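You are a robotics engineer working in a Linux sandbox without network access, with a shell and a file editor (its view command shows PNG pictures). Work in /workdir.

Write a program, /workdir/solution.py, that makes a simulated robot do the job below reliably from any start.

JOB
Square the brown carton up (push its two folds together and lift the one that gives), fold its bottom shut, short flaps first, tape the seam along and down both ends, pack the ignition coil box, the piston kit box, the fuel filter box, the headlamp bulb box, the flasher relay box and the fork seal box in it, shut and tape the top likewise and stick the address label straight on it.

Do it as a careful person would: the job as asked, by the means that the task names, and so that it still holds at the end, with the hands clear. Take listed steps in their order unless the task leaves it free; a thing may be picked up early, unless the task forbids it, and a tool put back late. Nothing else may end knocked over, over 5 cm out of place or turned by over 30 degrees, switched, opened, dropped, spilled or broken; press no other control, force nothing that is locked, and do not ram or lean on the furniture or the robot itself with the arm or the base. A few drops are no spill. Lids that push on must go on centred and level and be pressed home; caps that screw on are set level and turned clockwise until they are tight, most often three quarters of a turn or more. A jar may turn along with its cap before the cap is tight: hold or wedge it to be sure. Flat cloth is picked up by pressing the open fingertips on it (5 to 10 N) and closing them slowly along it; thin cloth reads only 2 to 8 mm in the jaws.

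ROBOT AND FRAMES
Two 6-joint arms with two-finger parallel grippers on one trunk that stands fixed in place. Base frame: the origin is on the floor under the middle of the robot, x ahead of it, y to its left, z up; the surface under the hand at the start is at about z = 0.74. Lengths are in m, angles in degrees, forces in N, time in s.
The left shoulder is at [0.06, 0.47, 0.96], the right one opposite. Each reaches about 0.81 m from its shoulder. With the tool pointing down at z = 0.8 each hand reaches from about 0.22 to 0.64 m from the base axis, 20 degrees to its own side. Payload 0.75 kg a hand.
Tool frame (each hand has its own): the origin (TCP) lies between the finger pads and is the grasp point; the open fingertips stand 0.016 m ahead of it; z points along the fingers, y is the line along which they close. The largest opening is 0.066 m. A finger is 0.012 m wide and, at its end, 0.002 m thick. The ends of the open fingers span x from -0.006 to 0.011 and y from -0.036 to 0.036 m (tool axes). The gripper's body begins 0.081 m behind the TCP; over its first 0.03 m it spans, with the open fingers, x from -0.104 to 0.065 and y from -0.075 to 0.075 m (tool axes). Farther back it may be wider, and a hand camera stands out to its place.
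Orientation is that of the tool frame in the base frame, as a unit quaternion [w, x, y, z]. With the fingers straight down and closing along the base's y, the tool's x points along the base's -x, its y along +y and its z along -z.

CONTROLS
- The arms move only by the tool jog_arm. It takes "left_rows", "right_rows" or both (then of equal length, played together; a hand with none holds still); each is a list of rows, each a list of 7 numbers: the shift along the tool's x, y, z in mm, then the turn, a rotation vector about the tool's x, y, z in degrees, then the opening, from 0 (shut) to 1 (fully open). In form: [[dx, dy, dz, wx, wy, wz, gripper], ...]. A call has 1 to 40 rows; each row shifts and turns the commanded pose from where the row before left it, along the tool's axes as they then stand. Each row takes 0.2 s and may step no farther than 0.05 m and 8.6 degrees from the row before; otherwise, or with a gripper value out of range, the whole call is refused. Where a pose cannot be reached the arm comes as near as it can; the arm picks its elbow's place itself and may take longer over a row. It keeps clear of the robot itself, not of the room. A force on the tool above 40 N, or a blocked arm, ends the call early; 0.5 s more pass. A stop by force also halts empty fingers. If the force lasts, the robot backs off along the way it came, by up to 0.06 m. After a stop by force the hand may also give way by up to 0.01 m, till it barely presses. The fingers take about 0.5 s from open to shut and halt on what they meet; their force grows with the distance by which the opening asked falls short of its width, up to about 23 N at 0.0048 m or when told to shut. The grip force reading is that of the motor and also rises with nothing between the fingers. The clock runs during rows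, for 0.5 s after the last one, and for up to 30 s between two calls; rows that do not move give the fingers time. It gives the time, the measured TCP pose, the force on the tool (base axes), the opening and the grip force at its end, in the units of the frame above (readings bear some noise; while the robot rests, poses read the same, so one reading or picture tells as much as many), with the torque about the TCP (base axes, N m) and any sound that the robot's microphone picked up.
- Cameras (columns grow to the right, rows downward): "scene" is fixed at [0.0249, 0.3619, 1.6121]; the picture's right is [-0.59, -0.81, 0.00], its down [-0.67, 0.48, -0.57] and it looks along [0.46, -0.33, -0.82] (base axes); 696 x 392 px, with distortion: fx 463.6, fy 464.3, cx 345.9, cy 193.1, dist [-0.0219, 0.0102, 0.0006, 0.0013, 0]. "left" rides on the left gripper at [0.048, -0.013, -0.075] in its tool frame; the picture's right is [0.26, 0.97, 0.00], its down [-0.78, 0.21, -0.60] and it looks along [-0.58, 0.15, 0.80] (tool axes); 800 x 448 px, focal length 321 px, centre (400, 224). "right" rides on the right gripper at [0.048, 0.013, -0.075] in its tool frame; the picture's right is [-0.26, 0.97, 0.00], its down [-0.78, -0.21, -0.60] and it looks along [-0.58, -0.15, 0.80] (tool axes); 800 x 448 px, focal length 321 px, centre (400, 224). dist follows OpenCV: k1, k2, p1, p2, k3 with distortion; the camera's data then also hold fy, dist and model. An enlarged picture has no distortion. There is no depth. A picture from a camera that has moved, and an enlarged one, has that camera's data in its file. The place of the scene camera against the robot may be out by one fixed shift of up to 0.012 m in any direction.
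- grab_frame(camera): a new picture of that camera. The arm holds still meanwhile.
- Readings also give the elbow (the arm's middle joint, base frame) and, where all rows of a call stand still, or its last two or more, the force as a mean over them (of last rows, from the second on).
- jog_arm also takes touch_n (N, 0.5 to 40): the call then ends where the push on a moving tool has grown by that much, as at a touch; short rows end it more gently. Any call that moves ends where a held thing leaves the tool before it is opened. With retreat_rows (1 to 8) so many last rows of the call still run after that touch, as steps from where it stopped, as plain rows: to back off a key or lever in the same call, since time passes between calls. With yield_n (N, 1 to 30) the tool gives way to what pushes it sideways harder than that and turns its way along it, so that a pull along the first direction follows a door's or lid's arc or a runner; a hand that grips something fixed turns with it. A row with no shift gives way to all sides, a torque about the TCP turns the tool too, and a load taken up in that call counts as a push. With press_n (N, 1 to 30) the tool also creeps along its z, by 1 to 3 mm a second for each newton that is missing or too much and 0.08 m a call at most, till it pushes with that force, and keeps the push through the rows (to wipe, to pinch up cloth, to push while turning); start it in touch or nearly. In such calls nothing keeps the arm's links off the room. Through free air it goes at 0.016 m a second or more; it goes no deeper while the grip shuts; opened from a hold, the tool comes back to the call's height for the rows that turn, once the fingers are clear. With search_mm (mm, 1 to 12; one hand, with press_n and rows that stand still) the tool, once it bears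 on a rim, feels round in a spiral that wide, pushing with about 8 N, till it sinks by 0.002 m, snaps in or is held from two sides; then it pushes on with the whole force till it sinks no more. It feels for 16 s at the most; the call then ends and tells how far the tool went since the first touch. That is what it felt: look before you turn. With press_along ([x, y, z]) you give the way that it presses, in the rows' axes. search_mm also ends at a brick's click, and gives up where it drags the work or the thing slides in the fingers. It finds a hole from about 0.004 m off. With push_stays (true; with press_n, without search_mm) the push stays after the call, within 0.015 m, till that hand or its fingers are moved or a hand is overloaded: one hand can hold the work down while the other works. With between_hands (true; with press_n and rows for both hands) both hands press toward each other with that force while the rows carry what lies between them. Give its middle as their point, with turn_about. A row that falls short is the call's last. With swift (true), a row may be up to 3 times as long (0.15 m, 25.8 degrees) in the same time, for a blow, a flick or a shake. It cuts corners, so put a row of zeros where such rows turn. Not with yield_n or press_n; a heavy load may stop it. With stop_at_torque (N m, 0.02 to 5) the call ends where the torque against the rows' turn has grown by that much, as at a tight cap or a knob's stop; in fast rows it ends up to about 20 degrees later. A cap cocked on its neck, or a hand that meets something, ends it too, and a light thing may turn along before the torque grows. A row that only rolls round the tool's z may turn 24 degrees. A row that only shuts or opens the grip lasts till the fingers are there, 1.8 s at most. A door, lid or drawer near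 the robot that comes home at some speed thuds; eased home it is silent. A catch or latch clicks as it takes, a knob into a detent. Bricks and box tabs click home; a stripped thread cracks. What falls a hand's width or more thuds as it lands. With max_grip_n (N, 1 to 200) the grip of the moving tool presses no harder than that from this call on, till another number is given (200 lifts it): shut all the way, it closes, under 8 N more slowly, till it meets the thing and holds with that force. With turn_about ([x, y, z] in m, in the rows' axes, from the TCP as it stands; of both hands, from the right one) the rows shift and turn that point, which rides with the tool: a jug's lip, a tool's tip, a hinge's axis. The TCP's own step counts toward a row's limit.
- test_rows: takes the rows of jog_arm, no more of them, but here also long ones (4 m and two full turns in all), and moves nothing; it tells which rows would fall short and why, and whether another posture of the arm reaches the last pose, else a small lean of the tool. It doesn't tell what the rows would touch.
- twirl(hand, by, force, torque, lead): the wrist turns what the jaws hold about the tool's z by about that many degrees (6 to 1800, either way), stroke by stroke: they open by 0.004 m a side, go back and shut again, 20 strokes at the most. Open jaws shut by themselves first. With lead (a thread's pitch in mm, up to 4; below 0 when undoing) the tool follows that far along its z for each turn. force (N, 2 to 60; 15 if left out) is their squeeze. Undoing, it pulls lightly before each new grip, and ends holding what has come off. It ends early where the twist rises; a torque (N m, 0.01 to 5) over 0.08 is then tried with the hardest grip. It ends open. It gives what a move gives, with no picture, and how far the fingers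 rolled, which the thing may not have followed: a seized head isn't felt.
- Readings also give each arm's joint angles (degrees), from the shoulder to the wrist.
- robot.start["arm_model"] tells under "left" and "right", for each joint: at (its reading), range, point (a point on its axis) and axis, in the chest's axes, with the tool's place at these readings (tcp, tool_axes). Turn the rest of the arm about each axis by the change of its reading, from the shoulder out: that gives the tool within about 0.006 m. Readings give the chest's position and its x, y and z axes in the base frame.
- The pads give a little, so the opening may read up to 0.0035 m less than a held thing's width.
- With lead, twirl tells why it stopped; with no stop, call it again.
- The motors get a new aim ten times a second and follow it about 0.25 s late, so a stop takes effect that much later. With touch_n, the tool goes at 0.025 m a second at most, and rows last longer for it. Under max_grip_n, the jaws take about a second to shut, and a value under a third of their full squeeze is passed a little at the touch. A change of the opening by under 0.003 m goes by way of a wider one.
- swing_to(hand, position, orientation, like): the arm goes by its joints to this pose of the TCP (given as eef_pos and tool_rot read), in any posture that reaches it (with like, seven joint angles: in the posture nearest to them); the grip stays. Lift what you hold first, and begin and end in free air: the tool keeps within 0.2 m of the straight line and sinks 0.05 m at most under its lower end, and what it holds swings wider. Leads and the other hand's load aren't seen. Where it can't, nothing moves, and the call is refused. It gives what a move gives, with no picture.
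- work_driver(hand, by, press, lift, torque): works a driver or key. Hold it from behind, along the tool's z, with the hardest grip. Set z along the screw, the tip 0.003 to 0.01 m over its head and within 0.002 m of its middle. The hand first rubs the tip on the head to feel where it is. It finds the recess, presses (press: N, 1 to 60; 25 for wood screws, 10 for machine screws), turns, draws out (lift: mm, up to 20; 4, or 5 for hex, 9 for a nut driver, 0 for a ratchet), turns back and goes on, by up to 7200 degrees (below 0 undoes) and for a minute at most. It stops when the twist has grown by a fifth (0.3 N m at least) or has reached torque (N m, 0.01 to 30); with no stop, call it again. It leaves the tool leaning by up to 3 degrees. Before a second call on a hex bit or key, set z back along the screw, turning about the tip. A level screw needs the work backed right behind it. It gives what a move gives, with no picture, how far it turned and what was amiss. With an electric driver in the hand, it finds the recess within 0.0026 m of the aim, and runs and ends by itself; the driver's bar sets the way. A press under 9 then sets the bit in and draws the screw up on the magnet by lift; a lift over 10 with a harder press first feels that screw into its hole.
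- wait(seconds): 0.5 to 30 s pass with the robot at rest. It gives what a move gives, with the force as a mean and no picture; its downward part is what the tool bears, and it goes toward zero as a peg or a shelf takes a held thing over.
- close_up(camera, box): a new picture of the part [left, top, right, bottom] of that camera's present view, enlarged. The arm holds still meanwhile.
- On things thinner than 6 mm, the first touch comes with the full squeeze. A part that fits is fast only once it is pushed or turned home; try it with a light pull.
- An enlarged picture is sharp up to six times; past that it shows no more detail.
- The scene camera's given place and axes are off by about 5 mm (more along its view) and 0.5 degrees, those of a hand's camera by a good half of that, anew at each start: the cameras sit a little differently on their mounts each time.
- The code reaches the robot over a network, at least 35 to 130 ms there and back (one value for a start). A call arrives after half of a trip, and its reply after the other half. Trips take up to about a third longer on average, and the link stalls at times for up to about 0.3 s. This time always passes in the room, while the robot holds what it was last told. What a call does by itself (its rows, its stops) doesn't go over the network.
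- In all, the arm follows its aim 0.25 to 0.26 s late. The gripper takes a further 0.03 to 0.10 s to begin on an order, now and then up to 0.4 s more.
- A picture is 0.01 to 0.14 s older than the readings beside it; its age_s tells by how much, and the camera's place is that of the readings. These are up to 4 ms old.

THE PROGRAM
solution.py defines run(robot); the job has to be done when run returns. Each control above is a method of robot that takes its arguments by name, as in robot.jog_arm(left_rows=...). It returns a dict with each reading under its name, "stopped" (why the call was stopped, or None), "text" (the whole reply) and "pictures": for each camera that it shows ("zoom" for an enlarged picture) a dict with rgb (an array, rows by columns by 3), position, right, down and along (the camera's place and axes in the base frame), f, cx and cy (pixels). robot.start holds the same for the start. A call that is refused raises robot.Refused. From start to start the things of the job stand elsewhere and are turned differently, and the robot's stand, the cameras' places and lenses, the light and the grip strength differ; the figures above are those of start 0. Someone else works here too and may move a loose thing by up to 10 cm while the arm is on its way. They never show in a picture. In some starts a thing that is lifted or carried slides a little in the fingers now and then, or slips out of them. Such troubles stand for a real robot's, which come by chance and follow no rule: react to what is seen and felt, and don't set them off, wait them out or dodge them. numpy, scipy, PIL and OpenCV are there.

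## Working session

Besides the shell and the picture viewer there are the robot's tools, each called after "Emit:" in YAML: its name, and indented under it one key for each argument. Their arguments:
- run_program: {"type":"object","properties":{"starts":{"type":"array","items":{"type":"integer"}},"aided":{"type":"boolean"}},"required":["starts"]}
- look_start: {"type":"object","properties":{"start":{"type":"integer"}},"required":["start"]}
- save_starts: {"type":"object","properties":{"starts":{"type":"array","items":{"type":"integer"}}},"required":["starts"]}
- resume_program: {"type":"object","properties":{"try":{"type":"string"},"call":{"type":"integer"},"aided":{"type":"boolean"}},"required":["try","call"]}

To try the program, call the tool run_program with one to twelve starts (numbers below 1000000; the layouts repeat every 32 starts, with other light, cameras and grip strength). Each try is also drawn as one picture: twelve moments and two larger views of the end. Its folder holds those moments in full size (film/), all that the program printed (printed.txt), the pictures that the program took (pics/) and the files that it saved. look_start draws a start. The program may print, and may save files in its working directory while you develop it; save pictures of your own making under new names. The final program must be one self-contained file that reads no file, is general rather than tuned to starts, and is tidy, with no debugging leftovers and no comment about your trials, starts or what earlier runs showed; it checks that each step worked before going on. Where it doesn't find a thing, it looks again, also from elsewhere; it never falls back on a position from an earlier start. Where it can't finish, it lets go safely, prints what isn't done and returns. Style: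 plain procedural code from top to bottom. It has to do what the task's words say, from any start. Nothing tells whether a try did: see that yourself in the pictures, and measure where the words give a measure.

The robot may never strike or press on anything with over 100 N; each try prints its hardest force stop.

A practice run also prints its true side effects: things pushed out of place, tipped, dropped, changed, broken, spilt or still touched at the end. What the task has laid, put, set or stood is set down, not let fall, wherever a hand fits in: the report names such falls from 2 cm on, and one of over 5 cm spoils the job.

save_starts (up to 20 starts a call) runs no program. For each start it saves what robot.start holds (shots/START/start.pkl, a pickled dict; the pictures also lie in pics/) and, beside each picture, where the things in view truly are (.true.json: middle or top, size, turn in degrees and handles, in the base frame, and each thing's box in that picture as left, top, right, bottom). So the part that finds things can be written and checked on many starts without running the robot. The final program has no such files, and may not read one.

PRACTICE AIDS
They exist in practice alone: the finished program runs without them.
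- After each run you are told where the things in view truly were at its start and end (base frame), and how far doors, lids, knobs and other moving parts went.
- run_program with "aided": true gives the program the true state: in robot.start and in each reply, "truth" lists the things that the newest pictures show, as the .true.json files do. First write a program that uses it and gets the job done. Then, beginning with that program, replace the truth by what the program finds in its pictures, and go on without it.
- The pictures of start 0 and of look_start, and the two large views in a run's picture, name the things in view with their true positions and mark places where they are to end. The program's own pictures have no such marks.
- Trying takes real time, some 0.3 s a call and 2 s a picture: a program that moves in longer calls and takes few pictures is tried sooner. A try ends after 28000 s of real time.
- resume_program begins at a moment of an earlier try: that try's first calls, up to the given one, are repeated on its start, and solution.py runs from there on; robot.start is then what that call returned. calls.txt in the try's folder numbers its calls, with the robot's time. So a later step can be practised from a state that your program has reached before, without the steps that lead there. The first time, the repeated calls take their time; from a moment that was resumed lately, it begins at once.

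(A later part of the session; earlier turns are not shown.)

```bash
cd /workdir && wc -l src/*.py && cat src/open.py
```

```text
    25 src/base0.py
   129 src/calib.py
    68 src/carton.py
   165 src/dev.py
   159 src/find.py
    11 src/geom.py
     6 src/head.py
    66 src/job.py
    94 src/kin.py
    71 src/label.py
   309 src/move.py
   195 src/open.py
    86 src/pack.py
   155 src/see.py
    41 src/see0.py
   106 src/shut.py
   208 src/tape.py
     6 src/wrap.py
  1900 total

FLAT_PLACE = np.array([0.486, -0.05, -91])

def feel_down(hand, at, start):
    """Lowers the hand in small steps till it bears on something; gives the height at which it stands then."""
    for z in np.arange(start, start - 0.025, -0.002):
        move(**{hand: at(z)}, speed=0.03)
        above = (pose(hand)[0] - aimed(hand)[0])[2]
        if MOCK() and z < 0.001: return 0.0 #dev
        if above > 0.0028:
            note('felt down', hand, round((z + above) * 1e3, 1)) #dev
            return z + above
    raise Trouble('the %s hand feels nothing under it' % hand)

def push_tray(y):
    """The left fingertips push the tray by its rim till its middle is seen at this y; gives whether it got there."""
    for attempt in range(4):
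        middle, axes = see_tray()
        side, way = np.sign(y - middle[1]), abs(y - middle[1])
        if way < 0.008 or way > 0.06 or attempt == 3:
            return way < 0.02
        half = 1 / (np.abs(axes[1, :2]) / TRAY.max(axis=(0, 1))[:2]).max()
        at = lambda d, z: tip(middle + [0, side * (d - half - 0.002), z], tool([0, 0.27 * side, -1], -EX), 0)
        swing(left=[at(-0.014, 0.08), at(way, 0)])
        move(left=at(-0.014, 0.015), speed=0.08)
        low = min(feel_down('left', lambda z: at(-0.014, z), 0.007), 0.003) + 0.002
        move(left=[at(-0.014, low), at(0, low)], speed=0.03)
        rep('at the tray', ['left'], pic=middle) #dev
        move(left=at(way, low), speed=0.02, push={'left': EY * side * 2})
        rep('pushed', ['left'], pic=middle) #dev
        move(left=[at(way - 0.015, low + 0.005), at(way - 0.02, 0.08)], speed=0.06)
        if MOCK(): S['where']['tray'][1] = y #dev

def slide_flat(middle, K, goal):
    """Both hands' fingertips press on the flat carton and take it along."""
    end = np.append(goal[:2], middle[2]), turned(EZ, goal[2])
    halfway = between((middle, K), end, 0.5)[1]

    def at(hand, t, z):
        side, (place, axes) = np.sign(SHOULDER[hand][1]), between((middle, K), end, t)
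        return tip(place + axes @ halfway.T @ [-0.03, 0.1 * side, z], tool([0.25, -0.25 * side, -1], -EX), 0)

    for hand in HANDS:
        swing(**{hand: [at(hand, 0, 0.08), at(hand, 0, 0), at(hand, 1, 0)]})
    move(**{h: at(h, 0, 0.02) for h in HANDS}, speed=0.1)
    move(**{h: [at(h, 0, 0.012)] * 3 for h in HANDS}, speed=0.04, push={h: -EZ * 6 for h in HANDS})
    move(**{h: [at(h, t, 0.012) for t in np.linspace(0, 1, 7)] for h in HANDS}, speed=0.05,
         push={h: unit(at(h, 1, 0)[0] - at(h, 0.8, 0)[0]) * 1.5 - EZ * 6 for h in HANDS})
    rep('slid') #dev
    move(**{h: [pose(h)] * 2 for h in HANDS}, push={h: -EZ * 3 for h in HANDS})
    move(**{h: shifted(aimed(h), EZ * 0.08) for h in HANDS}, speed=0.1)
    park('right')
    S['where']['flat carton'] = goal

def turning_stroke(place, turn):
    """The flat carton is turned near the table's front, midway between the tray and the tape roll."""
    spot = np.array([0.375, (tray_edge() + S['where']['tape gun'][1] + 0.08) / 2 - 0.01])
    return np.append(spot, place[2] + np.clip(turn, -33, 33) * (np.linalg.norm(place[:2] - spot) < 0.03))

def room_at_fold(place):
    """How far the hand at the fold of the flat carton stays from the middle of the tape roll."""
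    return np.linalg.norm(placed(np.array([0.243, -0.108, 0]), place) - placed(np.array([0.124, 0.025, 0]), S['where']['tape gun']))

def place_flat():
    for _ in range(12):
        middle, K = see_flat()
        off = S['where']['flat carton'] - FLAT_PLACE
        off[2] = nearest_turn(off[2], 0, 360)
        goal = FLAT_PLACE + [0, np.clip(off[1], -0.025, 0.025), 0]
        while room_at_fold(goal) < 0.086 and goal[2] > -96:
            goal += [0, 0.002 * (goal[1] < tray_edge() - 0.19), -1]
        roomy = room_at_fold(FLAT_PLACE + off) > min(0.078, room_at_fold(goal) - 0.008)
        note('room', room_at_fold(FLAT_PLACE + off).round(3), room_at_fold(goal).round(3), goal) #dev
        if roomy and -0.007 < off[0] < 0.014 and abs(off[1]) < 0.037 and -8 < off[2] < 5:
            return middle - K[:, 0] * HW, K
        slide_flat(middle, K, goal if abs(off[2]) < 22 else turning_stroke(FLAT_PLACE + off, -off[2]))
    raise Trouble('the flat carton does not slide to its place')

def pinning(flat, v, z, u=0.022):
    """The left fingertips, shut, at the edge of the lower layer."""
    middle, K = flat
    R = K @ tool([0, sind(48), -cosd(48)], EX)
    return tip(middle + K @ [u, v, z] + R[:, 1] * 0.002 * np.sign(R[2, 1]), R)

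def hooking(flat, u, z, v=-0.108, lean=22):
    """The right hand, open, with the pad of its outer finger facing the fold."""
    middle, K = flat
    R = K @ tool([-sind(lean), 0, -cosd(lean)], -EY)
    return tip(middle + K @ [u, v, z] + R[:, 1] * MAX_OPENING / 2, R, 1)

def fold_at(flat, angle):
    s, c = sind(angle), cosd(angle)
    return hooking(flat, 0.11 + 0.142 * c + 0.003 * s - 0.015 * s * c, 0.002 + 0.148 * sind(angle - 2) - 0.015 * s,
                   -0.108 + 0.03 * np.clip((angle - 40) / 50, 0, 1), 22 + 0.2 * max(angle - 15, 0))

def pin_lower_layer(flat):
    """The lower layer juts out a little: the left fingertips nudge the upper layer's edge and go down along it."""
    height = 0.0055
    for edge in (-0.12, -0.117, -0.114, -0.111):
        move(left=[pinning(flat, edge - 0.017, height + 0.004), pinning(flat, edge - 0.017, height), pinning(flat, edge - 0.013, height)], speed=0.03)
        settle('left', tolerance=0.0007)
        where = lambda: ((pose('left')[0] - pinning(flat, 0, 0, 0)[0]) @ flat[1] * 1e3).round(1) #dev
        w0 = where() #dev
        move(left=pinning(flat, edge, height), speed=0.02)
        w1 = where() #dev
        move(left=[pinning(flat, edge, 0.002), pinning(flat, edge + 0.001, 0), pinning(flat, edge, -0.005, 0.02)], speed=0.02)
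        level = (pose('left')[0] - pinning(flat, edge, 0)[0])[2]
        rep('pinned %s %s %s' % (w0, w1, where()), ['left']) #dev
        if 0.0015 < level < 0.0052 or MOCK(): #dev
            return edge #dev
        if 0.0015 < level < 0.0052:
            return edge
        move(left=pinning(flat, edge, level + 0.005), speed=0.03)
        height += 0.0012 * np.sign(0.0035 - level)
    move(left=pinning(flat, -0.14, 0.06), speed=0.1)

def lift_fold(flat):
    """With the lower layer held down, the right hand pushes one fold toward the other and lifts it; gives where the carton then lies."""
    swing(left=[pinning(flat, -0.137, 0.08), pinning(flat, -0.137, 0)], right=[hooking(flat, 0.272, 0.1), hooking(flat, 0.272, 0), fold_at(flat, 138)])
    move(left=pinning(flat, -0.137, 0.015), right=hooking(flat, 0.272, 0.015), speed=0.1)
    lower = shifted(flat, EZ * feel_down('left', lambda z: pinning(flat, -0.137, z), 0.007))
    upper = shifted(flat, EZ * feel_down('right', lambda z: hooking(flat, 0.272, z), 0.007))
    S['table'] = min(lower[0][2], upper[0][2])
    move(right=hooking(upper, 0.272, 0.003), speed=0.03)
    edge = pin_lower_layer(lower)
    if edge is None:
        move(right=hooking(upper, 0.272, 0.08), speed=0.1)
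        return None
    lower, upper = (shifted(layer, flat[1][:, 1] * (edge + 0.124)) for layer in (lower, upper))
    move(right=hooking(upper, 0.268, 0.003), speed=0.03)
    settle('right')
    upper = shifted(upper, flat[1][:, 0] * -0.002)
    move(right=hooking(upper, 0.25, 0.003), speed=0.02)
    move(right=[fold_at(upper, angle) for angle in (6, 10, 15)], speed=0.03)
    move(left=[pinning(lower, -0.111, -0.005, 0.02), pinning(lower, -0.115, -0.01, -0.01)], speed=0.02)
    rep('lifted', pic=flat[0]) #dev
    return upper

def hold_again(flat, angle):
    outside = shifted(fold_at(flat, angle), flat[1] @ [0.05, 0, 0.003])
    swing(left=[pinning(flat, -0.155, 0.05), pinning(flat, -0.115, 0, 0)], right=[shifted(outside, EZ * 0.06), fold_at(flat, 138)])
    move(left=[pinning(flat, -0.14, 0.012, 0), pinning(flat, -0.112, 0.008, 0), pinning(flat, -0.115, -0.011, 0)], right=outside, speed=0.05)

def fold_past_square(flat, angle):
    """Card springs back, so the walls go well past upright and stay there for a while."""
    move(right=[fold_at(flat, a) for a in np.linspace(angle, 90, 16)], speed=0.06)
    move(left=pinning(flat, -0.115, -0.011, 0), speed=0.03)
    move(right=[fold_at(flat, a) for a in np.linspace(90, 139, 10)], speed=0.08)
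    take_reply(S['robot'].wait(seconds=6))
    rep('sheared', pic=True) #dev
    move(right=[fold_at(flat, a) for a in np.linspace(139, 88, 7)], speed=0.1)
    move(right=[shifted(fold_at(flat, 88), flat[1] @ by) for by in ([0.06, 0, 0.003], [0.1, 0, 0.02])], speed=0.1)
    move(left=[pinning(flat, *at) for at in ((-0.118, 0.009, 0), (-0.155, 0.05, 0), (-0.165, 0.17, -0.2))], speed=0.1)

def square_up():
    shear = 90
    for _ in range(6):
        if shear > 70:
            S['solids'] = []
            flat, angle = lift_fold(place_flat()), 15
            if flat is None:
                continue
        else:
            flat, angle = (middle, K), 90 - shear
            hold_again(flat, angle)
        fold_past_square(flat, angle)
        S['solids'] = [(flat[0] + flat[1] @ [0.02, 0, HW], flat[1], np.array([0.14, HH + FLAP, HW + BOARD]))]
        middle, K, shear = see_tube(*flat)
        if shear < 8:
            return middle, K, shear
        S['where']['flat carton'][:2] = (middle + K[:, 0] * HW)[:2]
    raise Trouble('the flat carton does not open')

def stand_up(middle, K, shear):
    """The right hand takes the upper bottom flap and stands the carton on its top flaps."""
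    corner = np.array([sind(shear), 0, cosd(shear)]) * (HW + BOARD / 2)
    centre = middle + EZ * BOARD / 2 + K @ corner
    hold = lambda centre, K, back=0.0, opening=0: (centre + K @ (corner - EY * (HH + FLAP - 0.022 + back)), K @ tool(EY, EX), opening)
    B = turned(EZ, TAPING_PLACE[2])
    end, upright = np.append(TAPING_PLACE[:2], S['table'] + HH + FLAP), B @ turned(EX, -90)
    carry = [hold(centre + EZ * 0.04, K), hold(np.array([0.45, -0.05, 0.91]), K @ turned(EX, -30)),
             hold(np.array([0.385, -0.07, 0.91]), turned(EZ, -29) @ K @ turned(EX, -76)), hold(end + EZ * 0.03, upright)]
    swing(right=[hold(centre + EZ * 0.035, K, 0.085, 1)] + carry)
    move(right=hold(centre, K, 0.05, 1))
    move(right=hold(centre, K, 0, 0.8), speed=0.08)
    grip(right=0, rows=4)
    rep('pinch') #dev
    S['solids'] = []
    move(right=carry, speed=0.12)
    move(right=hold(end - EZ * 0.002, upright), speed=0.04)
    rep('down') #dev
    grip(right=0.5)
    move(right=hold(end, upright, 0.07, 0.5), speed=0.1)
    S['carton'], S['shear'] = (end + EZ * HH, B), shear
    keep_clear_of_carton()
```

```bash
cd /workdir && cat src/shut.py && cat src/pack.py
```

```text
def fold_short_flap(hand):
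    """One hand's fingertips fold the flap on its end well past level, while the other hand holds the other end."""
    rim, U, N = carton_frame()
    lever, other, s = 0.045, HANDS[hand == 'left'], 1 if hand == 'left' else -1

    def pad(angle, shift=0.0):
        lean = 20 - 7 * np.clip((angle - 30) / 60, 0, 1)
        R = turned(N, 12 * (s > 0)) @ tool(-EZ * cosd(lean) + N * s * sind(lean), -N * s)
        return tip(rim + U * (shift + s * (HL - 0.0015 - lever * sind(angle) + 0.0055 * cosd(angle))) + N * s * 0.02
                   + EZ * (lever * cosd(angle) + BOARD * sind(angle) - 0.003), R)

    if hand == 'left':
        clamp = rim - U * (HL + BOARD / 2) + turned(EZ, -S['shear']) @ N * 0.028 + EZ * 0.006, tool(-EZ, N)
        away, around, holding = (*shifted(clamp, EZ * 0.095), 0.7), (*clamp, 0.7), (*clamp, 0)
    else:
        away, around, holding = brace(other, 0.025, -0.011), brace(other, 0.002), brace(other)
    swing(**{other: [away, holding]})
    swing(**{hand: [pad(-20, s * 0.018), pad(125)]})
    mock_free('near', 'far') #dev
    move(**{hand: pad(-20), other: around}, speed=0.08)
    move(**{other: [holding] * 4})
    rep('holding', pic=rim) #dev
    shift = 0.0
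    for angle in (0, 25, 50, 75, 100, 125):
        force = (0.15 + 0.0006 * angle) / lever * (0.6 if angle < 10 else 1)
        move(**{hand: [pad(angle - 12, shift), pad(angle, shift)], other: holding}, speed=0.05,
             push={hand: -(U * s * cosd(angle) + EZ * sind(angle)) * force, other: U * s * max(0, cosd(angle)) * force * 0.8})
        shift = (pose(other)[0] - aimed(other)[0]) @ U
        rep('fold %d' % angle) #dev
    take_reply(S['robot'].wait(seconds=3))
    rep('folded', pic=rim) #dev
    move(**{hand: [pad(100, shift), shifted(pad(65, shift), EZ * 0.005), shifted(pad(30, shift + s * 0.02), EZ * 0.01)], other: holding}, speed=0.1)
    move(**{other: [around] * 3 + [away]}, speed=0.1)
    keep_clear_of_carton(near=70, far=70 * (s < 0))
    rep('released') #dev

def fold_short_flaps():
    for hand, flap in zip(HANDS, (0, 2)):
        for _ in range(3):
            fold_short_flap(hand)
            if see_carton()[flap] > 45:
                break
        else:
            raise Trouble('a short flap does not stay folded')

def on_long_flap(hand, angle, over, pitch, lift=0.0, shift=0.0):
    rim, U, N = carton_frame()
    inward, along, skew = (N, 0.05, 20) if hand == 'left' else (-N, -0.035, -22)
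    R = tool((inward * cosd(skew) - U * sind(skew)) * cosd(pitch) - EZ * sind(pitch), -EZ)
    p = rim + EZ * lift + U * along + inward * (shift - HW) + turned(np.cross(EZ, inward), angle) @ (EZ * (FLAP + min(over, 0)) - inward * BOARD)
    return p - R @ [0.0085 + 0.194 * max(over, 0), 0, 0.016 - max(over, 0)], R, 0

def holding(skew, pitch, opening, across):
    rim, U, N = carton_frame()
    R = tool((N * cosd(skew) - U * sind(skew)) * cosd(pitch) - EZ * sind(pitch), -EZ)
    return rim + EZ * BOARD + U * 0.062 + N * across - R @ [0.0085, opening * MAX_OPENING / 2, 0.016], R, opening

def press_long_flap(hand, steps):
    inward = carton_frame()[2] * (1 if hand == 'left' else -1)
    for angle, over, pitch, force in steps:
        move(**{hand: on_long_flap(hand, angle, over, pitch)}, speed=0.06, push={hand: -EZ * force + inward * 2 * (angle < 70)})
        rep('%s %d' % (hand, angle)) #dev

def fold_long_flaps():
    """The right hand holds the short flaps down till the left long flap lies on them; in the end the left hand holds both long ones."""
    rim, U, N = carton_frame()
    flap = on_long_flap
    wedge = tip(rim + N * 0.028, tool(-N * cosd(72) - EZ * sind(72), -EZ), 1)
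    across = holding(70, 50, 0.6, -0.02)
    by_the_edge = [(angle, 0.018, pitch, force) for angle, pitch, force in ((0, 0, 7), (15, 0, 11), (30, 0, 12), (45, 3, 10), (62, 14, 8))]
    swing(right=shifted(wedge, EZ * 0.05), left=[flap('left', 0, 0.03, 0, 0.02), flap('left', 90, -0.012, 30), across])
    mock_free('near', 'far', 'left') #dev
    move(right=shifted(wedge, EZ * 0.03), left=flap('left', 0, 0.02, 0, 0.002), speed=0.1)
    move(right=shifted(wedge, -EZ * 0.008), speed=0.04, push={'right': -EZ * 6})
    rep('shorts down', pic=True) #dev
    press_long_flap('left', by_the_edge)
    move(left=[flap('left', 45, 0.018, 3, 0.002), flap('left', 25, 0.018, 0, 0.012), flap('left', 10, 0.0, 20, 0.012, -0.012), flap('left', 15, -0.017, 35)], speed=0.1)
    press_long_flap('left', [(angle, -0.017, 35, force) for angle, force in ((35, 3), (55, 5), (75, 7), (90, 13))])
    grip(right=0.4)
    move(right=shifted(wedge[:2], EZ * 0.06 + N * 0.01 - U * 0.01), speed=0.1)
    rep('out', pic=True) #dev
    keep_clear_of_carton(90, 0, 90, 90)
    mock_free('near', 'far', 'left', 'body') #dev
    swing(right=[flap('right', 0, 0.03, 0, 0.02), flap('right', 84, 0.018, 35)])
    mock_free('near', 'far', 'left', 'body', 'right') #dev
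    move(right=flap('right', 0, 0.02, 0, 0.002), speed=0.06)
    press_long_flap('right', by_the_edge + [(74, 0.018, 26, 9), (84, 0.018, 36, 14)])
    move(left=[flap('left', 90, -0.017, 35, 0.02), shifted(across, EZ * 0.02), shifted(across, EZ * 0.006)], speed=0.1)
    move(left=across, speed=0.04, push={'left': -EZ * 20})
    move(right=[shifted(flap('right', 84, 0.018, 36), EZ * 0.02), flap('right', 90, -0.02, 36, 0.08)], speed=0.1)
    keep_clear_of_carton(90, 90, 90, 90)
    mock_free('near', 'far', 'left', 'body', 'right') #dev
    rep('held', pic=rim) #dev

def fold_shut():
    fold_short_flaps()
    for _ in range(2):
        fold_long_flaps()
        if min(see_carton(('right', 'right'))[1::2]) > 75:
            return
        move(left=shifted(aimed('left'), EZ * 0.03), speed=0.05)
        keep_clear_of_carton(70, 25, 70, 25)
        come_away('left', carton_frame()[0][2] + 0.12)
        see_carton()
    raise Trouble('the long flaps do not go down')

def turn_over():
    """The carton comes to stand beside the tray, where the left hand reaches all of its floor."""
    short = max(0.164 - tray_edge(), 0)
    (rim, B), place = S['carton'], np.array([0.38 - min(0.5 * short, 0.018), 0.027 - short, 134 - min(110 * short, 4)])
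    start, end = (rim - EZ * 0.07, B), (np.append(place[:2], S['table'] + BOARD + 0.069), turned(EZ, place[2]))
    aloft = (np.array([0.385, -0.02, 0.93]), turned(EZ, 160))
    carry_between_hands([([(start, 0, 32)], 0.02), ([(shifted(start, EZ * 0.04), 0, 25), (aloft, 14, 0)], 0.08), ([(aloft, roll, 0) for roll in range(30, 181, 30)], 0.1),
                         ([(shifted(end, EZ * 0.06), 180, -25), (shifted(end, EZ * 0.015), 180, -38)], 0.08), ([(end, 180, -38)], 0.03)], 7)
    S['carton'], S['shear'] = (np.append(place[:2], S['table'] + BOARD + 2 * HH), end[1]), 0
    keep_clear_of_carton()
    slide_carton(place)

def holding_box(name, middle, axes, opening=0, back=0.0):
    """The left hand, leaning along the box, with its fingertips on both sides of the box's top."""
    height, n = S['size'][name][3] - TRAY_FLOOR, BOXES[name][1]
    R = axes @ tool([-sind(28), 0, -cosd(28)], EX)
    return middle + axes @ [abs(n) - 0.025, 0, height / 2 + 0.002] - R[:, 2] * back, R, opening

def take_box(name):
    width, top = S['size'][name][2:]
    for attempt in range(6):
        foot, axes = locate(name, 'left')
        middle, loose = foot + EZ * (top + TRAY_FLOOR) / 2, min(1, (width + 0.02) / MAX_OPENING)
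        ways = [[holding_box(name, middle, a, 1, 0.09), holding_box(name, middle, a, 1, 0.05), holding_box(name, middle, a, loose), holding_box(name, middle + EZ * 0.05, a)]
                for a in (axes, axes @ turned(EZ, 180))]
        toward_carton = -carton_frame()[2] * np.sign(BOXES[name][1]) - EX * 0.9
        hover, near, around, lifted = max(ways, key=lambda way: min(ease('left', way), 0.025) - 0.01 * way[0][1][:, 2] @ toward_carton)
        swing(left=[hover, around, lifted])
        move(left=near, speed=0.08)
        if not has_moved(name, 'left', foot, axes, 0.002 * attempt) and move(left=around, speed=0.025, touch_n=13):
            grip(left=0, rows=4)
            if MOCK(): return move(left=lifted, speed=0.1) #dev
            note('gripped', name, S['reply']['left_grip_width'], width) #dev
            if abs(S['reply']['left_grip_width'] - width) < 0.006:
                S['held']['left'], S['way back'] = name, [lifted[:2], around[:2]]
                move(left=lifted, speed=0.1)
                if attempt > 1 or not has_moved(name, 'left', foot, axes, 0.006, 0.05):
                    return
                move(left=around[:2], speed=0.05)
                carry_nothing('left')
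            grip(left=loose, rows=4)
        move(left=hover[:2], speed=0.08)
    raise Trouble('the %s cannot be picked up' % name)

def put_box_in(name):
    (_, length, width, top), (u, n, floor) = S['size'][name], BOXES[name]
    height, side, tilt = top - TRAY_FLOOR, np.sign(n), 20 * np.sign(u)
    rim, B = S['carton']
    p, R, _ = holding_box(name, np.zeros(3), np.eye(3))
    S['load']['left'] = np.array([(*(EX * a - p) @ R, 0.03) for a in (0.02 - length / 2, length / 2 - 0.02)])

    def inside(u, n, z, tilt):
        return holding_box(name, np.append(rim[:2], S['table'] + z) + B @ [u, n, 0], B @ turned(EY, -tilt) @ turned(EZ, -side * 90))

    low = floor + height / 2 * cosd(tilt) + width / 2 * abs(sind(tilt))
    u -= np.sign(u) * (height / 2 * abs(sind(tilt)) + width / 2 * (1 - cosd(tilt)))
    way_in = [inside(0.04, 0, 0.225, -20), inside(0.02, n * 0.5, 0.165, -10), inside(u * 0.55 + 0.01, n, 0.12, tilt * 0.5), inside(u, n, max(low + 0.015, 0.075), tilt), inside(u, n, low + 0.002, tilt)]
    note('ease', name, [round(ease('left', [w]) * 1e3) for w in way_in]) #dev
    swing(left=way_in, speed=0.8, spare=14)
    mock_free('body') #dev
    move(left=way_in[1:3], speed=0.1)
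    move(left=way_in[3:], speed=0.025, touch_n=20)
    rep('down', ['left']); note('joints', np.degrees(S['q']['left']).round(), np.degrees(S['cmd']['left']).round()) #dev
    carry_nothing('left')
    loose = min(1, (width + 0.007) / MAX_OPENING)
    grip(left=loose, rows=4)
    move(left=[(*w[:2], loose) for w in way_in[-2::-1] if w[0][2] > aimed('left')[0][2]], speed=0.12)
    S['tag'] = 'packed'; rep('out', ['left'], pic=rim) #dev
    t = truth().get(name); t and note('   ', name, ((A(*t['centre']) - rim) @ B * 1e3).round(), t['yaw'], t['tilt']) #dev
    mock_free() #dev

def pack(name):
    for _ in range(3):
        see_carton(('right', 'right'))
        try:
            take_box(name)
            put_box_in(name)
            if is_in_carton(name):
                return
        except Slipped:
            note('SLIPPED', name, pose('left')[0]) #dev
            come_away('left', carton_frame()[0][2] + FLAP + 0.04)
        if not find_fallen_box(name) and is_in_carton(name):
            return
    raise Trouble('the %s does not get into the carton' % name)
```

```bash
cd /workdir && cat src/carton.py src/see.py src/job.py
```

```text
HL, HW, HH, FLAP, BOARD = 0.11, 0.075, 0.0505, 0.075, 0.0035
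BOXES = {'piston kit box': (-0.068, -0.038, 0.007), 'fuel filter box': (-0.068, 0.033, 0.007), 'flasher relay box': (0.068, -0.038, 0.007),
         'headlamp bulb box': (0.068, 0.031, 0.007), 'ignition coil box': (0.0, 0.019, 0.0035), 'fork seal box': (0.0, 0.021, 0.0435)}
TRAY_FLOOR, GUN_MIDDLE = 0.004, 0.029
TAPING_PLACE = np.array([0.39, -0.05, 147])
THINGS = {'piston kit box': ('black', 0.058, 0.055, 0.046), 'fuel filter box': ('green', 0.07, 0.036, 0.04), 'flasher relay box': ('yellow', 0.05, 0.04, 0.042),
          'headlamp bulb box': ('blue', 0.068, 0.038, 0.042), 'ignition coil box': ('red', 0.095, 0.05, 0.044), 'fork seal box': ('purple', 0.08, 0.044, 0.028),
          'flat carton': ('card', 0.373, 0.251, 0.007), 'tray': ('tray', 0.3, 0.23, 0.012), 'tape gun': ('red', 0.128, 0.021, 0.041), 'label': ('white', 0.114, 0.076, 0.075)}
ROLLER, NOSE, ROLLER_RADIUS = np.array([0.235, -0.033, 0]), np.array([0.245, 0, -0.029]), 0.012

def tip(p, R, opening=0):
    return p - R @ FINGERTIP, R, opening

def shifted(goal, by):
    return (goal[0] + by, *goal[1:])

def carton_frame():
    rim, B = S['carton']
    return rim, B[:, 0], B[:, 1]

def keep_clear_of_carton(near=0, right=0, far=0, left=0):
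    """Notes the carton, with its upper flaps folded in so far, as being in the way."""
    rim, U, N = carton_frame()
    S['flaps'] = near, right, far, left
    S['solids'] = [(rim - EZ * 0.09, S['carton'][1], np.array([HL + BOARD, HW + BOARD, 0.09]))]
    for out, reach, half, angle in ((U, HL, HW, near), (-U, HL, HW, far), (-N, HW, HL, left), (N, HW, HL, right)):
        along, side = EZ * cosd(angle) - out * sind(angle), np.cross(out, EZ)
        S['solids'].append((rim + out * reach + along * FLAP / 2, np.column_stack([side, along, np.cross(side, along)]), np.array([half, FLAP / 2, 0.002])))
    S['panels'] = dict(zip(('body', 'near', 'far', 'left', 'right'), S['solids'])); mock_free() #dev

def brace(hand, out=0.0, z=-0.019, carton=None):
    """Open fingertips against an end wall: the left hand's on the near one, the right hand's on the far one."""
    rim, B = carton or S['carton']
    if hand == 'left':
        return tip(rim + B @ [HL + 0.007 + out, 0, z], B @ tool([-sind(38), 0, -cosd(38)], EX), 1)
    return tip(rim + B @ [-HL - 0.007 - out, 0, z], B @ turned(EX, -18) @ tool([sind(33), 0, -cosd(33)], -EX), 1)

def on_long_wall(hand, carton, roll, pitch, out=0.0, lift=0.0):
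    """Open fingertips against a long wall; carton is the point between the hands and the carton's axes."""
    side = 1 if hand == 'right' else -1
    K = carton[1] @ turned(EY, roll + 16 * (side > 0))
    return tip(carton[0] + EZ * lift + K[:, 1] * side * (HW + BOARD + 0.006 * abs(sind(pitch)) + out), K @ tool([0, -side * cosd(pitch), -sind(pitch)], EZ), 1)

def carry_between_hands(parts, squeeze):
    stages = [stage for part, _ in parts for stage in part]
    for hand in HANDS:
        swing(**{hand: [on_long_wall(hand, *stages[0], 0.025, 0.05)] + [on_long_wall(hand, *stage) for stage in stages]})
    mock_free('near', 'far', 'left', 'right', 'body') #dev
    move(**{h: [on_long_wall(h, *stages[0], 0.012, 0.008), on_long_wall(h, *stages[0], 0.003)] for h in HANDS}, speed=0.06)
    for part, speed in parts:
        force = part[-1][0][1][:, 1] * squeeze
        move(**{h: [on_long_wall(h, *stage) for stage in part] for h in HANDS}, speed=speed, push={'left': force, 'right': -force})
        rep('carry', pic=True) #dev
    move(**{h: [on_long_wall(h, *stages[-1], *away) for away in [(0, 0)] * 7 + [(0.008, 0.005), (0.02, 0.06)]] for h in HANDS}, speed=0.06)

def slide_carton(place):
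    for _ in range(4):
        see_carton()
        rim, B = S['carton']
        goal = (np.append(place[:2], rim[2]), turned(EZ, place[2]))
        if np.linalg.norm(rim - goal[0]) < 0.012 and np.linalg.norm(logrot(goal[1].T @ B)) < np.radians(4):
            return
        stages = [(between(shifted(S['carton'], -EZ * 0.033), shifted(goal, -EZ * 0.033), t), 180, -40) for t in (0, 0.5, 1)]
        carry_between_hands([(stages[:1], 0.02), (stages[1:], 0.05)], 9)
        S['carton'] = goal
        keep_clear_of_carton()
    raise Trouble('the carton does not slide to its place')

TABLE_COLOUR = np.array([90, 120, 100])

def colour_gain(views):
    """What takes a camera's brightness and colour cast away, judged by the green of the table."""
    pixels = np.vstack([v['rgb'][::6, ::6] for v in views])
    hue, saturation, value = cv2.split(cv2.cvtColor(pixels.astype(np.float32) / 255, cv2.COLOR_RGB2HSV))
    return TABLE_COLOUR / np.median(pixels[(np.abs(hue - 140) < 45) & (saturation > 0.12) & (value > 0.2)], axis=0)

def project(view, points):
    eye, axes = view['place']
    seen = (points - eye) @ axes
    depth = np.maximum(seen[..., 2:], 0.01)
    return seen[..., :2] / depth * view['f'] + view['centre'] - 0.5, depth[..., 0]

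def prepare(view):
    """Adds the camera's place, the colours and what the robot itself leaves free to a view."""
    view['place'] = camera_place(view)
    rgb = cv2.GaussianBlur((view['rgb'] * S['gain'][view['hand']] / 255).astype(np.float32), (0, 0), 0.7)
    view['hsv'] = cv2.split(cv2.cvtColor(rgb, cv2.COLOR_RGB2HSV))
    view['free'] = np.ones(rgb.shape[:2], np.uint8)
    if view['opening'] > 0.06:
        view['free'] &= S['clear'][view['hand']]
        for pixel, depth, radius in zip(*project(view, view['other'][0]), view['other'][1]):
            if depth > radius * 1.5:
                cv2.circle(view['free'], pixel.astype(int).tolist(), int(view['f'] * radius / depth * 1.2), 0, -1)
    return view

def tinted(view, hue, width, least, most=1.0):
    h, s, v = view['hsv']
    return (np.abs((h - hue + 180) % 360 - 180) < width) & (s > least) & (s <= most) & (v > 0.1)

def evidence(view, kind):
    """Per pixel: 1 where it has the colour of the kind of thing, -1 where it is surely something else, 0 where that cannot be told."""
    _, s, v = view['hsv']
    table, white, dark = tinted(view, 145, 40, 0.12), (s < 0.25) & (v > 0.55), v < 0.2
    if kind == 'card':
        yes, unknown = tinted(view, 33, 22, 0.22), dark
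    elif kind == 'tray':
        yes, unknown = ~table & ~tinted(view, 33, 15, 0.25, 0.6) & ~(white & (v > 0.8)), tinted(view, 130, 20, 0.36) | white & ~table
    elif kind == 'tape':
        yes, unknown = tinted(view, 30, 14, 0.6), v < 0.3
    elif kind == 'white':
        yes, unknown = white & ~table, False
    elif kind == 'black':
        yes, unknown = (s < 0.3) & ~table & (v < 0.6 * np.percentile(np.append(v[table], 0.55), 90)), white
    elif kind == 'green':
        yes, unknown = tinted(view, 130, 20, 0.33), white | tinted(view, 130, 12, 0.2)
    else:
        yes, unknown = tinted(view, {'red': 2, 'yellow': 44, 'blue': 218, 'purple': 278}[kind], 16, 0.55 if kind == 'yellow' else 0.28), white
    return np.where(yes, 1, np.where(unknown, 0, -1)).astype(np.float32) * view['free']

def sampled(view, image, points):
    pixels, depth = project(view, points)
    return cv2.remap(image, np.where(depth[..., None] > 0.03, pixels, -9).astype(np.float32), None, cv2.INTER_LINEAR)

def seen_from_above(views, kind, grid):
    """On a level grid: the edges' directions (two layers), the evidence of the colour, and pale print."""
    total, weights = 0, 0.3
    for v in views:
        eye = v['place'][0]
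        weight = cv2.erode(sampled(v, v['free'], grid), np.ones((5, 5))) * ((eye[2] - grid[..., 2]) / np.linalg.norm(grid - eye, axis=-1) ** 3) ** 2
        rgb = np.log(sampled(v, v['rgb'], grid) * S['gain'][v['hand']] + 25).astype(np.float32)
        gx, gy = cv2.Sobel(rgb, cv2.CV_32F, 1, 0), cv2.Sobel(rgb, cv2.CV_32F, 0, 1)
        xx, yy, xy = (cv2.GaussianBlur((a * b).sum(axis=2), (0, 0), 0.8) for a, b in ((gx, gx), (gy, gy), (gx, gy)))
        pale = np.clip(cv2.morphologyEx(rgb.min(axis=2), cv2.MORPH_TOPHAT, np.ones((7, 7))) / 0.4, 0, 1)
        layers = np.dstack([(xx - yy) / (xx + yy + 0.5), 2 * xy / (xx + yy + 0.5), sampled(v, evidence(v, kind), grid), pale])
        total, weights = total + weight[..., None] * layers, weights + weight
    return (total / weights[..., None]).astype(np.float32)

def find_top(views, name, around, within, lift=0.0):
    """How well (up to about 2) and where (x, y, turn) the thing's oblong top shows, within a distance round a point."""
    kind, length, width, height = S['size'][name]
    cell = max(0.0012, (within + length) / 180)
    half, a, b = int((within + length / 2) / cell) + 3, round(length / cell / 2), round(width / cell / 2)
    way = np.arange(-half, half + 1) * cell
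    layers = seen_from_above(views, kind, np.stack(np.broadcast_arrays(around[0] + way, around[1] + way[:, None], S['table'] + lift + height), axis=-1))
    near, found = (np.hypot(way, way[:, None]) < within).astype(np.uint8), []
    for yaw in range(0, 180, 2):
        turn = cv2.getRotationMatrix2D((half, half), yaw, 1)
        straight, slanted, colour, pale = cv2.split(cv2.warpAffine(layers, turn, near.shape))
        across = straight * float(cosd(2 * yaw)) + slanted * float(sind(2 * yaw))
        ends, sides = cv2.blur(across, (1, 2 * b - 3)), cv2.blur(-across, (2 * a - 3, 1))
        rims = np.stack([np.roll(ends, k, 1) for k in (a, -a)] + [np.roll(sides, k, 0) for k in (b, -b)])
        match = rims.mean(axis=0) + 0.5 * rims.min(axis=0) + 0.7 * cv2.blur(colour, (2 * a - 1, 2 * b - 1))
        if name in BOXES:
            match += 1.5 * np.minimum(cv2.blur(pale, (17, 5)) - cv2.blur(pale, (2 * a - 7, 2 * b - 7)), 0.35)
        _, value, _, at = cv2.minMaxLoc(match, near)
        found.append((value, *(around[:2] + (cv2.invertAffineTransform(turn) @ [*at, 1] - half) * cell), yaw))
    return max(found)[0], np.array(max(found)[1:])

def drawn(view, faces):
    mask = np.zeros(view['free'].shape, np.uint8)
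    for corners in np.round(project(view, faces)[0] * 16).astype(np.int32):
        cv2.fillConvexPoly(mask, corners, 1, shift=4)
    return mask

def cover(maps, faces):
    masks = [drawn(view, faces) for view, _ in maps]
    return sum(cv2.mean(colour, mask)[0] * cv2.countNonZero(mask) for (_, colour), mask in zip(maps, masks))

def fit(views, kind, shape, start, steps, spread=np.inf):
    """Moves the shape's faces till they cover the thing's colour in all views; gives the numbers and how well it agrees (0 to 1)."""
    maps = [(v, evidence(v, kind)) for v in views]

    def score(x):
        return cover(maps, shape(x)) - 100 * (((x - start) / spread) ** 2).sum()

    x = np.array(start, float)
    best = score(x)
    for size in (1, 0.5, 0.25, 0.12, 0.06):
        for _ in range(15):
            before = x
            for step in [*np.diag(steps) * size, None]:
                for trial in (2 * x - before,) if step is None else (x + step, x - step):
                    value = score(trial)
                    if value > best:
                        x, best = trial, value
                        break
            if x is before:
                break
    return x, agreement([(colour, drawn(view, shape(x))) for view, colour in maps])

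def agreement(pairs):
    """The lesser of the shares of pixels that are right inside the drawn shapes and right in a band round them."""
    bands = [(colour, mask, cv2.dilate(mask, np.ones((21, 21))) - cv2.dilate(mask, np.ones((5, 5)))) for colour, mask in pairs]
    inside, outside = (np.concatenate([band[0][band[k] > 0] for band in bands] + [np.repeat([-sign], 100)]) * sign for k, sign in ((1, 1), (2, -1)))
    return min((inside > 0).sum() / (inside != 0).sum(), (outside > 0).sum() / (outside != 0).sum())

def block(low, high):
    corners = np.array([[(low, high)[k >> axis & 1][axis] for axis in range(3)] for k in range(8)], float)
    return corners[[[4, 5, 7, 6], [0, 1, 5, 4], [1, 3, 7, 5], [3, 2, 6, 7], [2, 0, 4, 6], [0, 1, 3, 2]]]

def disc(middle, radius):
    angles = np.arange(8)[:, None] * 22.5 + [0, 22.5, 180, 202.5]
    return middle + np.stack([cosd(angles), sind(angles), 0 * angles], axis=-1) * radius

def band(line, width):
    return np.array([[(*a, -width / 2), (*a, width / 2), (*b, width / 2), (*b, -width / 2)] for a, b in zip(line, line[1:])])

def ring(middle, radius):
    return [middle + radius * np.array([cosd(angle), sind(angle)]) for angle in np.arange(17) * 22.5]

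def tube(shear, flaps, depth):
    """The carton's walls and upper flaps (near, right, far, left) about the middle of its rim."""
    corners = [EX * a * (HL + BOARD) + turned(EZ, -shear) @ EY * b * (HW + BOARD) for a, b in ((1, -1), (1, 1), (-1, 1), (-1, -1))]
    faces = []
    for a, b, angle, length in zip(corners, corners[1:] + corners[:1], flaps, (FLAP - 0.004, FLAP) * 2):
        along = (EZ * cosd(angle) + np.cross(EZ, unit(b - a)) * sind(angle)) * length
        faces += [[a, b, b - EZ * depth, a - EZ * depth], [a, b, b + along, a + along]]
    return np.array(faces)

def placed(faces, x):
    """The faces of a thing on the table at x[0], x[1], turned by x[2]."""
    return faces @ turned(EZ, x[2]).T + [x[0], x[1], S['table']]

def look_round():
    for hand in HANDS:
        resync(hand)
    take_stock(calibrate())

def open_carton():
    if tray_edge() < 0.135:
        push_tray(S['tray home'] + min(0.15 - tray_edge(), 0.04))
    lying = square_up()
    for _ in range(3):
        try:
            stand_up(*lying)
            return see_carton()
        except Trouble:
            note('STAND UP') #dev
            come_away('right', 1.0)
            lying = see_tube(*lying[:2])
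    raise Trouble('the carton does not stand up')

def shut_top():
    slide_carton(TAPING_PLACE)
    fold_shut()

def put_tray_back():
    """The tray may have been pushed aside to make room for the carton."""
    park('right')
    y = see_tray()[0][1]
    if 0.025 < y - S['tray home'] < 0.075 and not push_tray(max(S['tray home'] + 0.005, y - 0.04)):
        raise Trouble('the tray does not slide back')

def let_go(hand):
    """Sets down what the hand holds, and takes it out of the way."""
    if S['held'][hand] == 'tape gun':
        put_gun_back()
    elif S['held'][hand]:
        swing(left=S['way back'], speed=0.7)
        move(left=S['way back'], speed=0.025, touch_n=15)
        carry_nothing(hand)
        grip(left=1)
    come_away(hand, 1.0)
    park(hand)

def run(robot):
    robot = Counting(robot) #dev
    begin(robot)
    steps = [('find the things', look_round), ('square the carton up', open_carton), ('fold its bottom shut', fold_shut), ('tape its bottom', tape_shut),
             ('turn it over', turn_over), *[('pack the ' + name, pack, name) for name in BOXES],
             ('shut its top', shut_top), ('tape its top', tape_shut), ('stick the label on straight', stick_label),
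             ('see that the tray is in its place', put_tray_back)]
    steps[0] = ('find the things', start_up) #dev
    while steps:
        try:
            steps[0][1](*steps[0][2:])
        except (Trouble, robot.Refused) as trouble:
            print('Stopped: %s.' % trouble)
            note('TROUBLE', trouble, where_raised(trouble)) #dev
            break
        checkpoint(steps[0][0].replace(' ', '_')) #dev
        steps.pop(0)
    for hand in HANDS[::-1]:
        try:
            let_go(hand)
        except (Trouble, robot.Refused) as trouble:
            print('The %s hand is not clear: %s.' % (hand, trouble))
    print('Not done: %s.' % ', '.join(step[0] for step in steps) if steps else 'The carton is packed, taped and labelled.')
```

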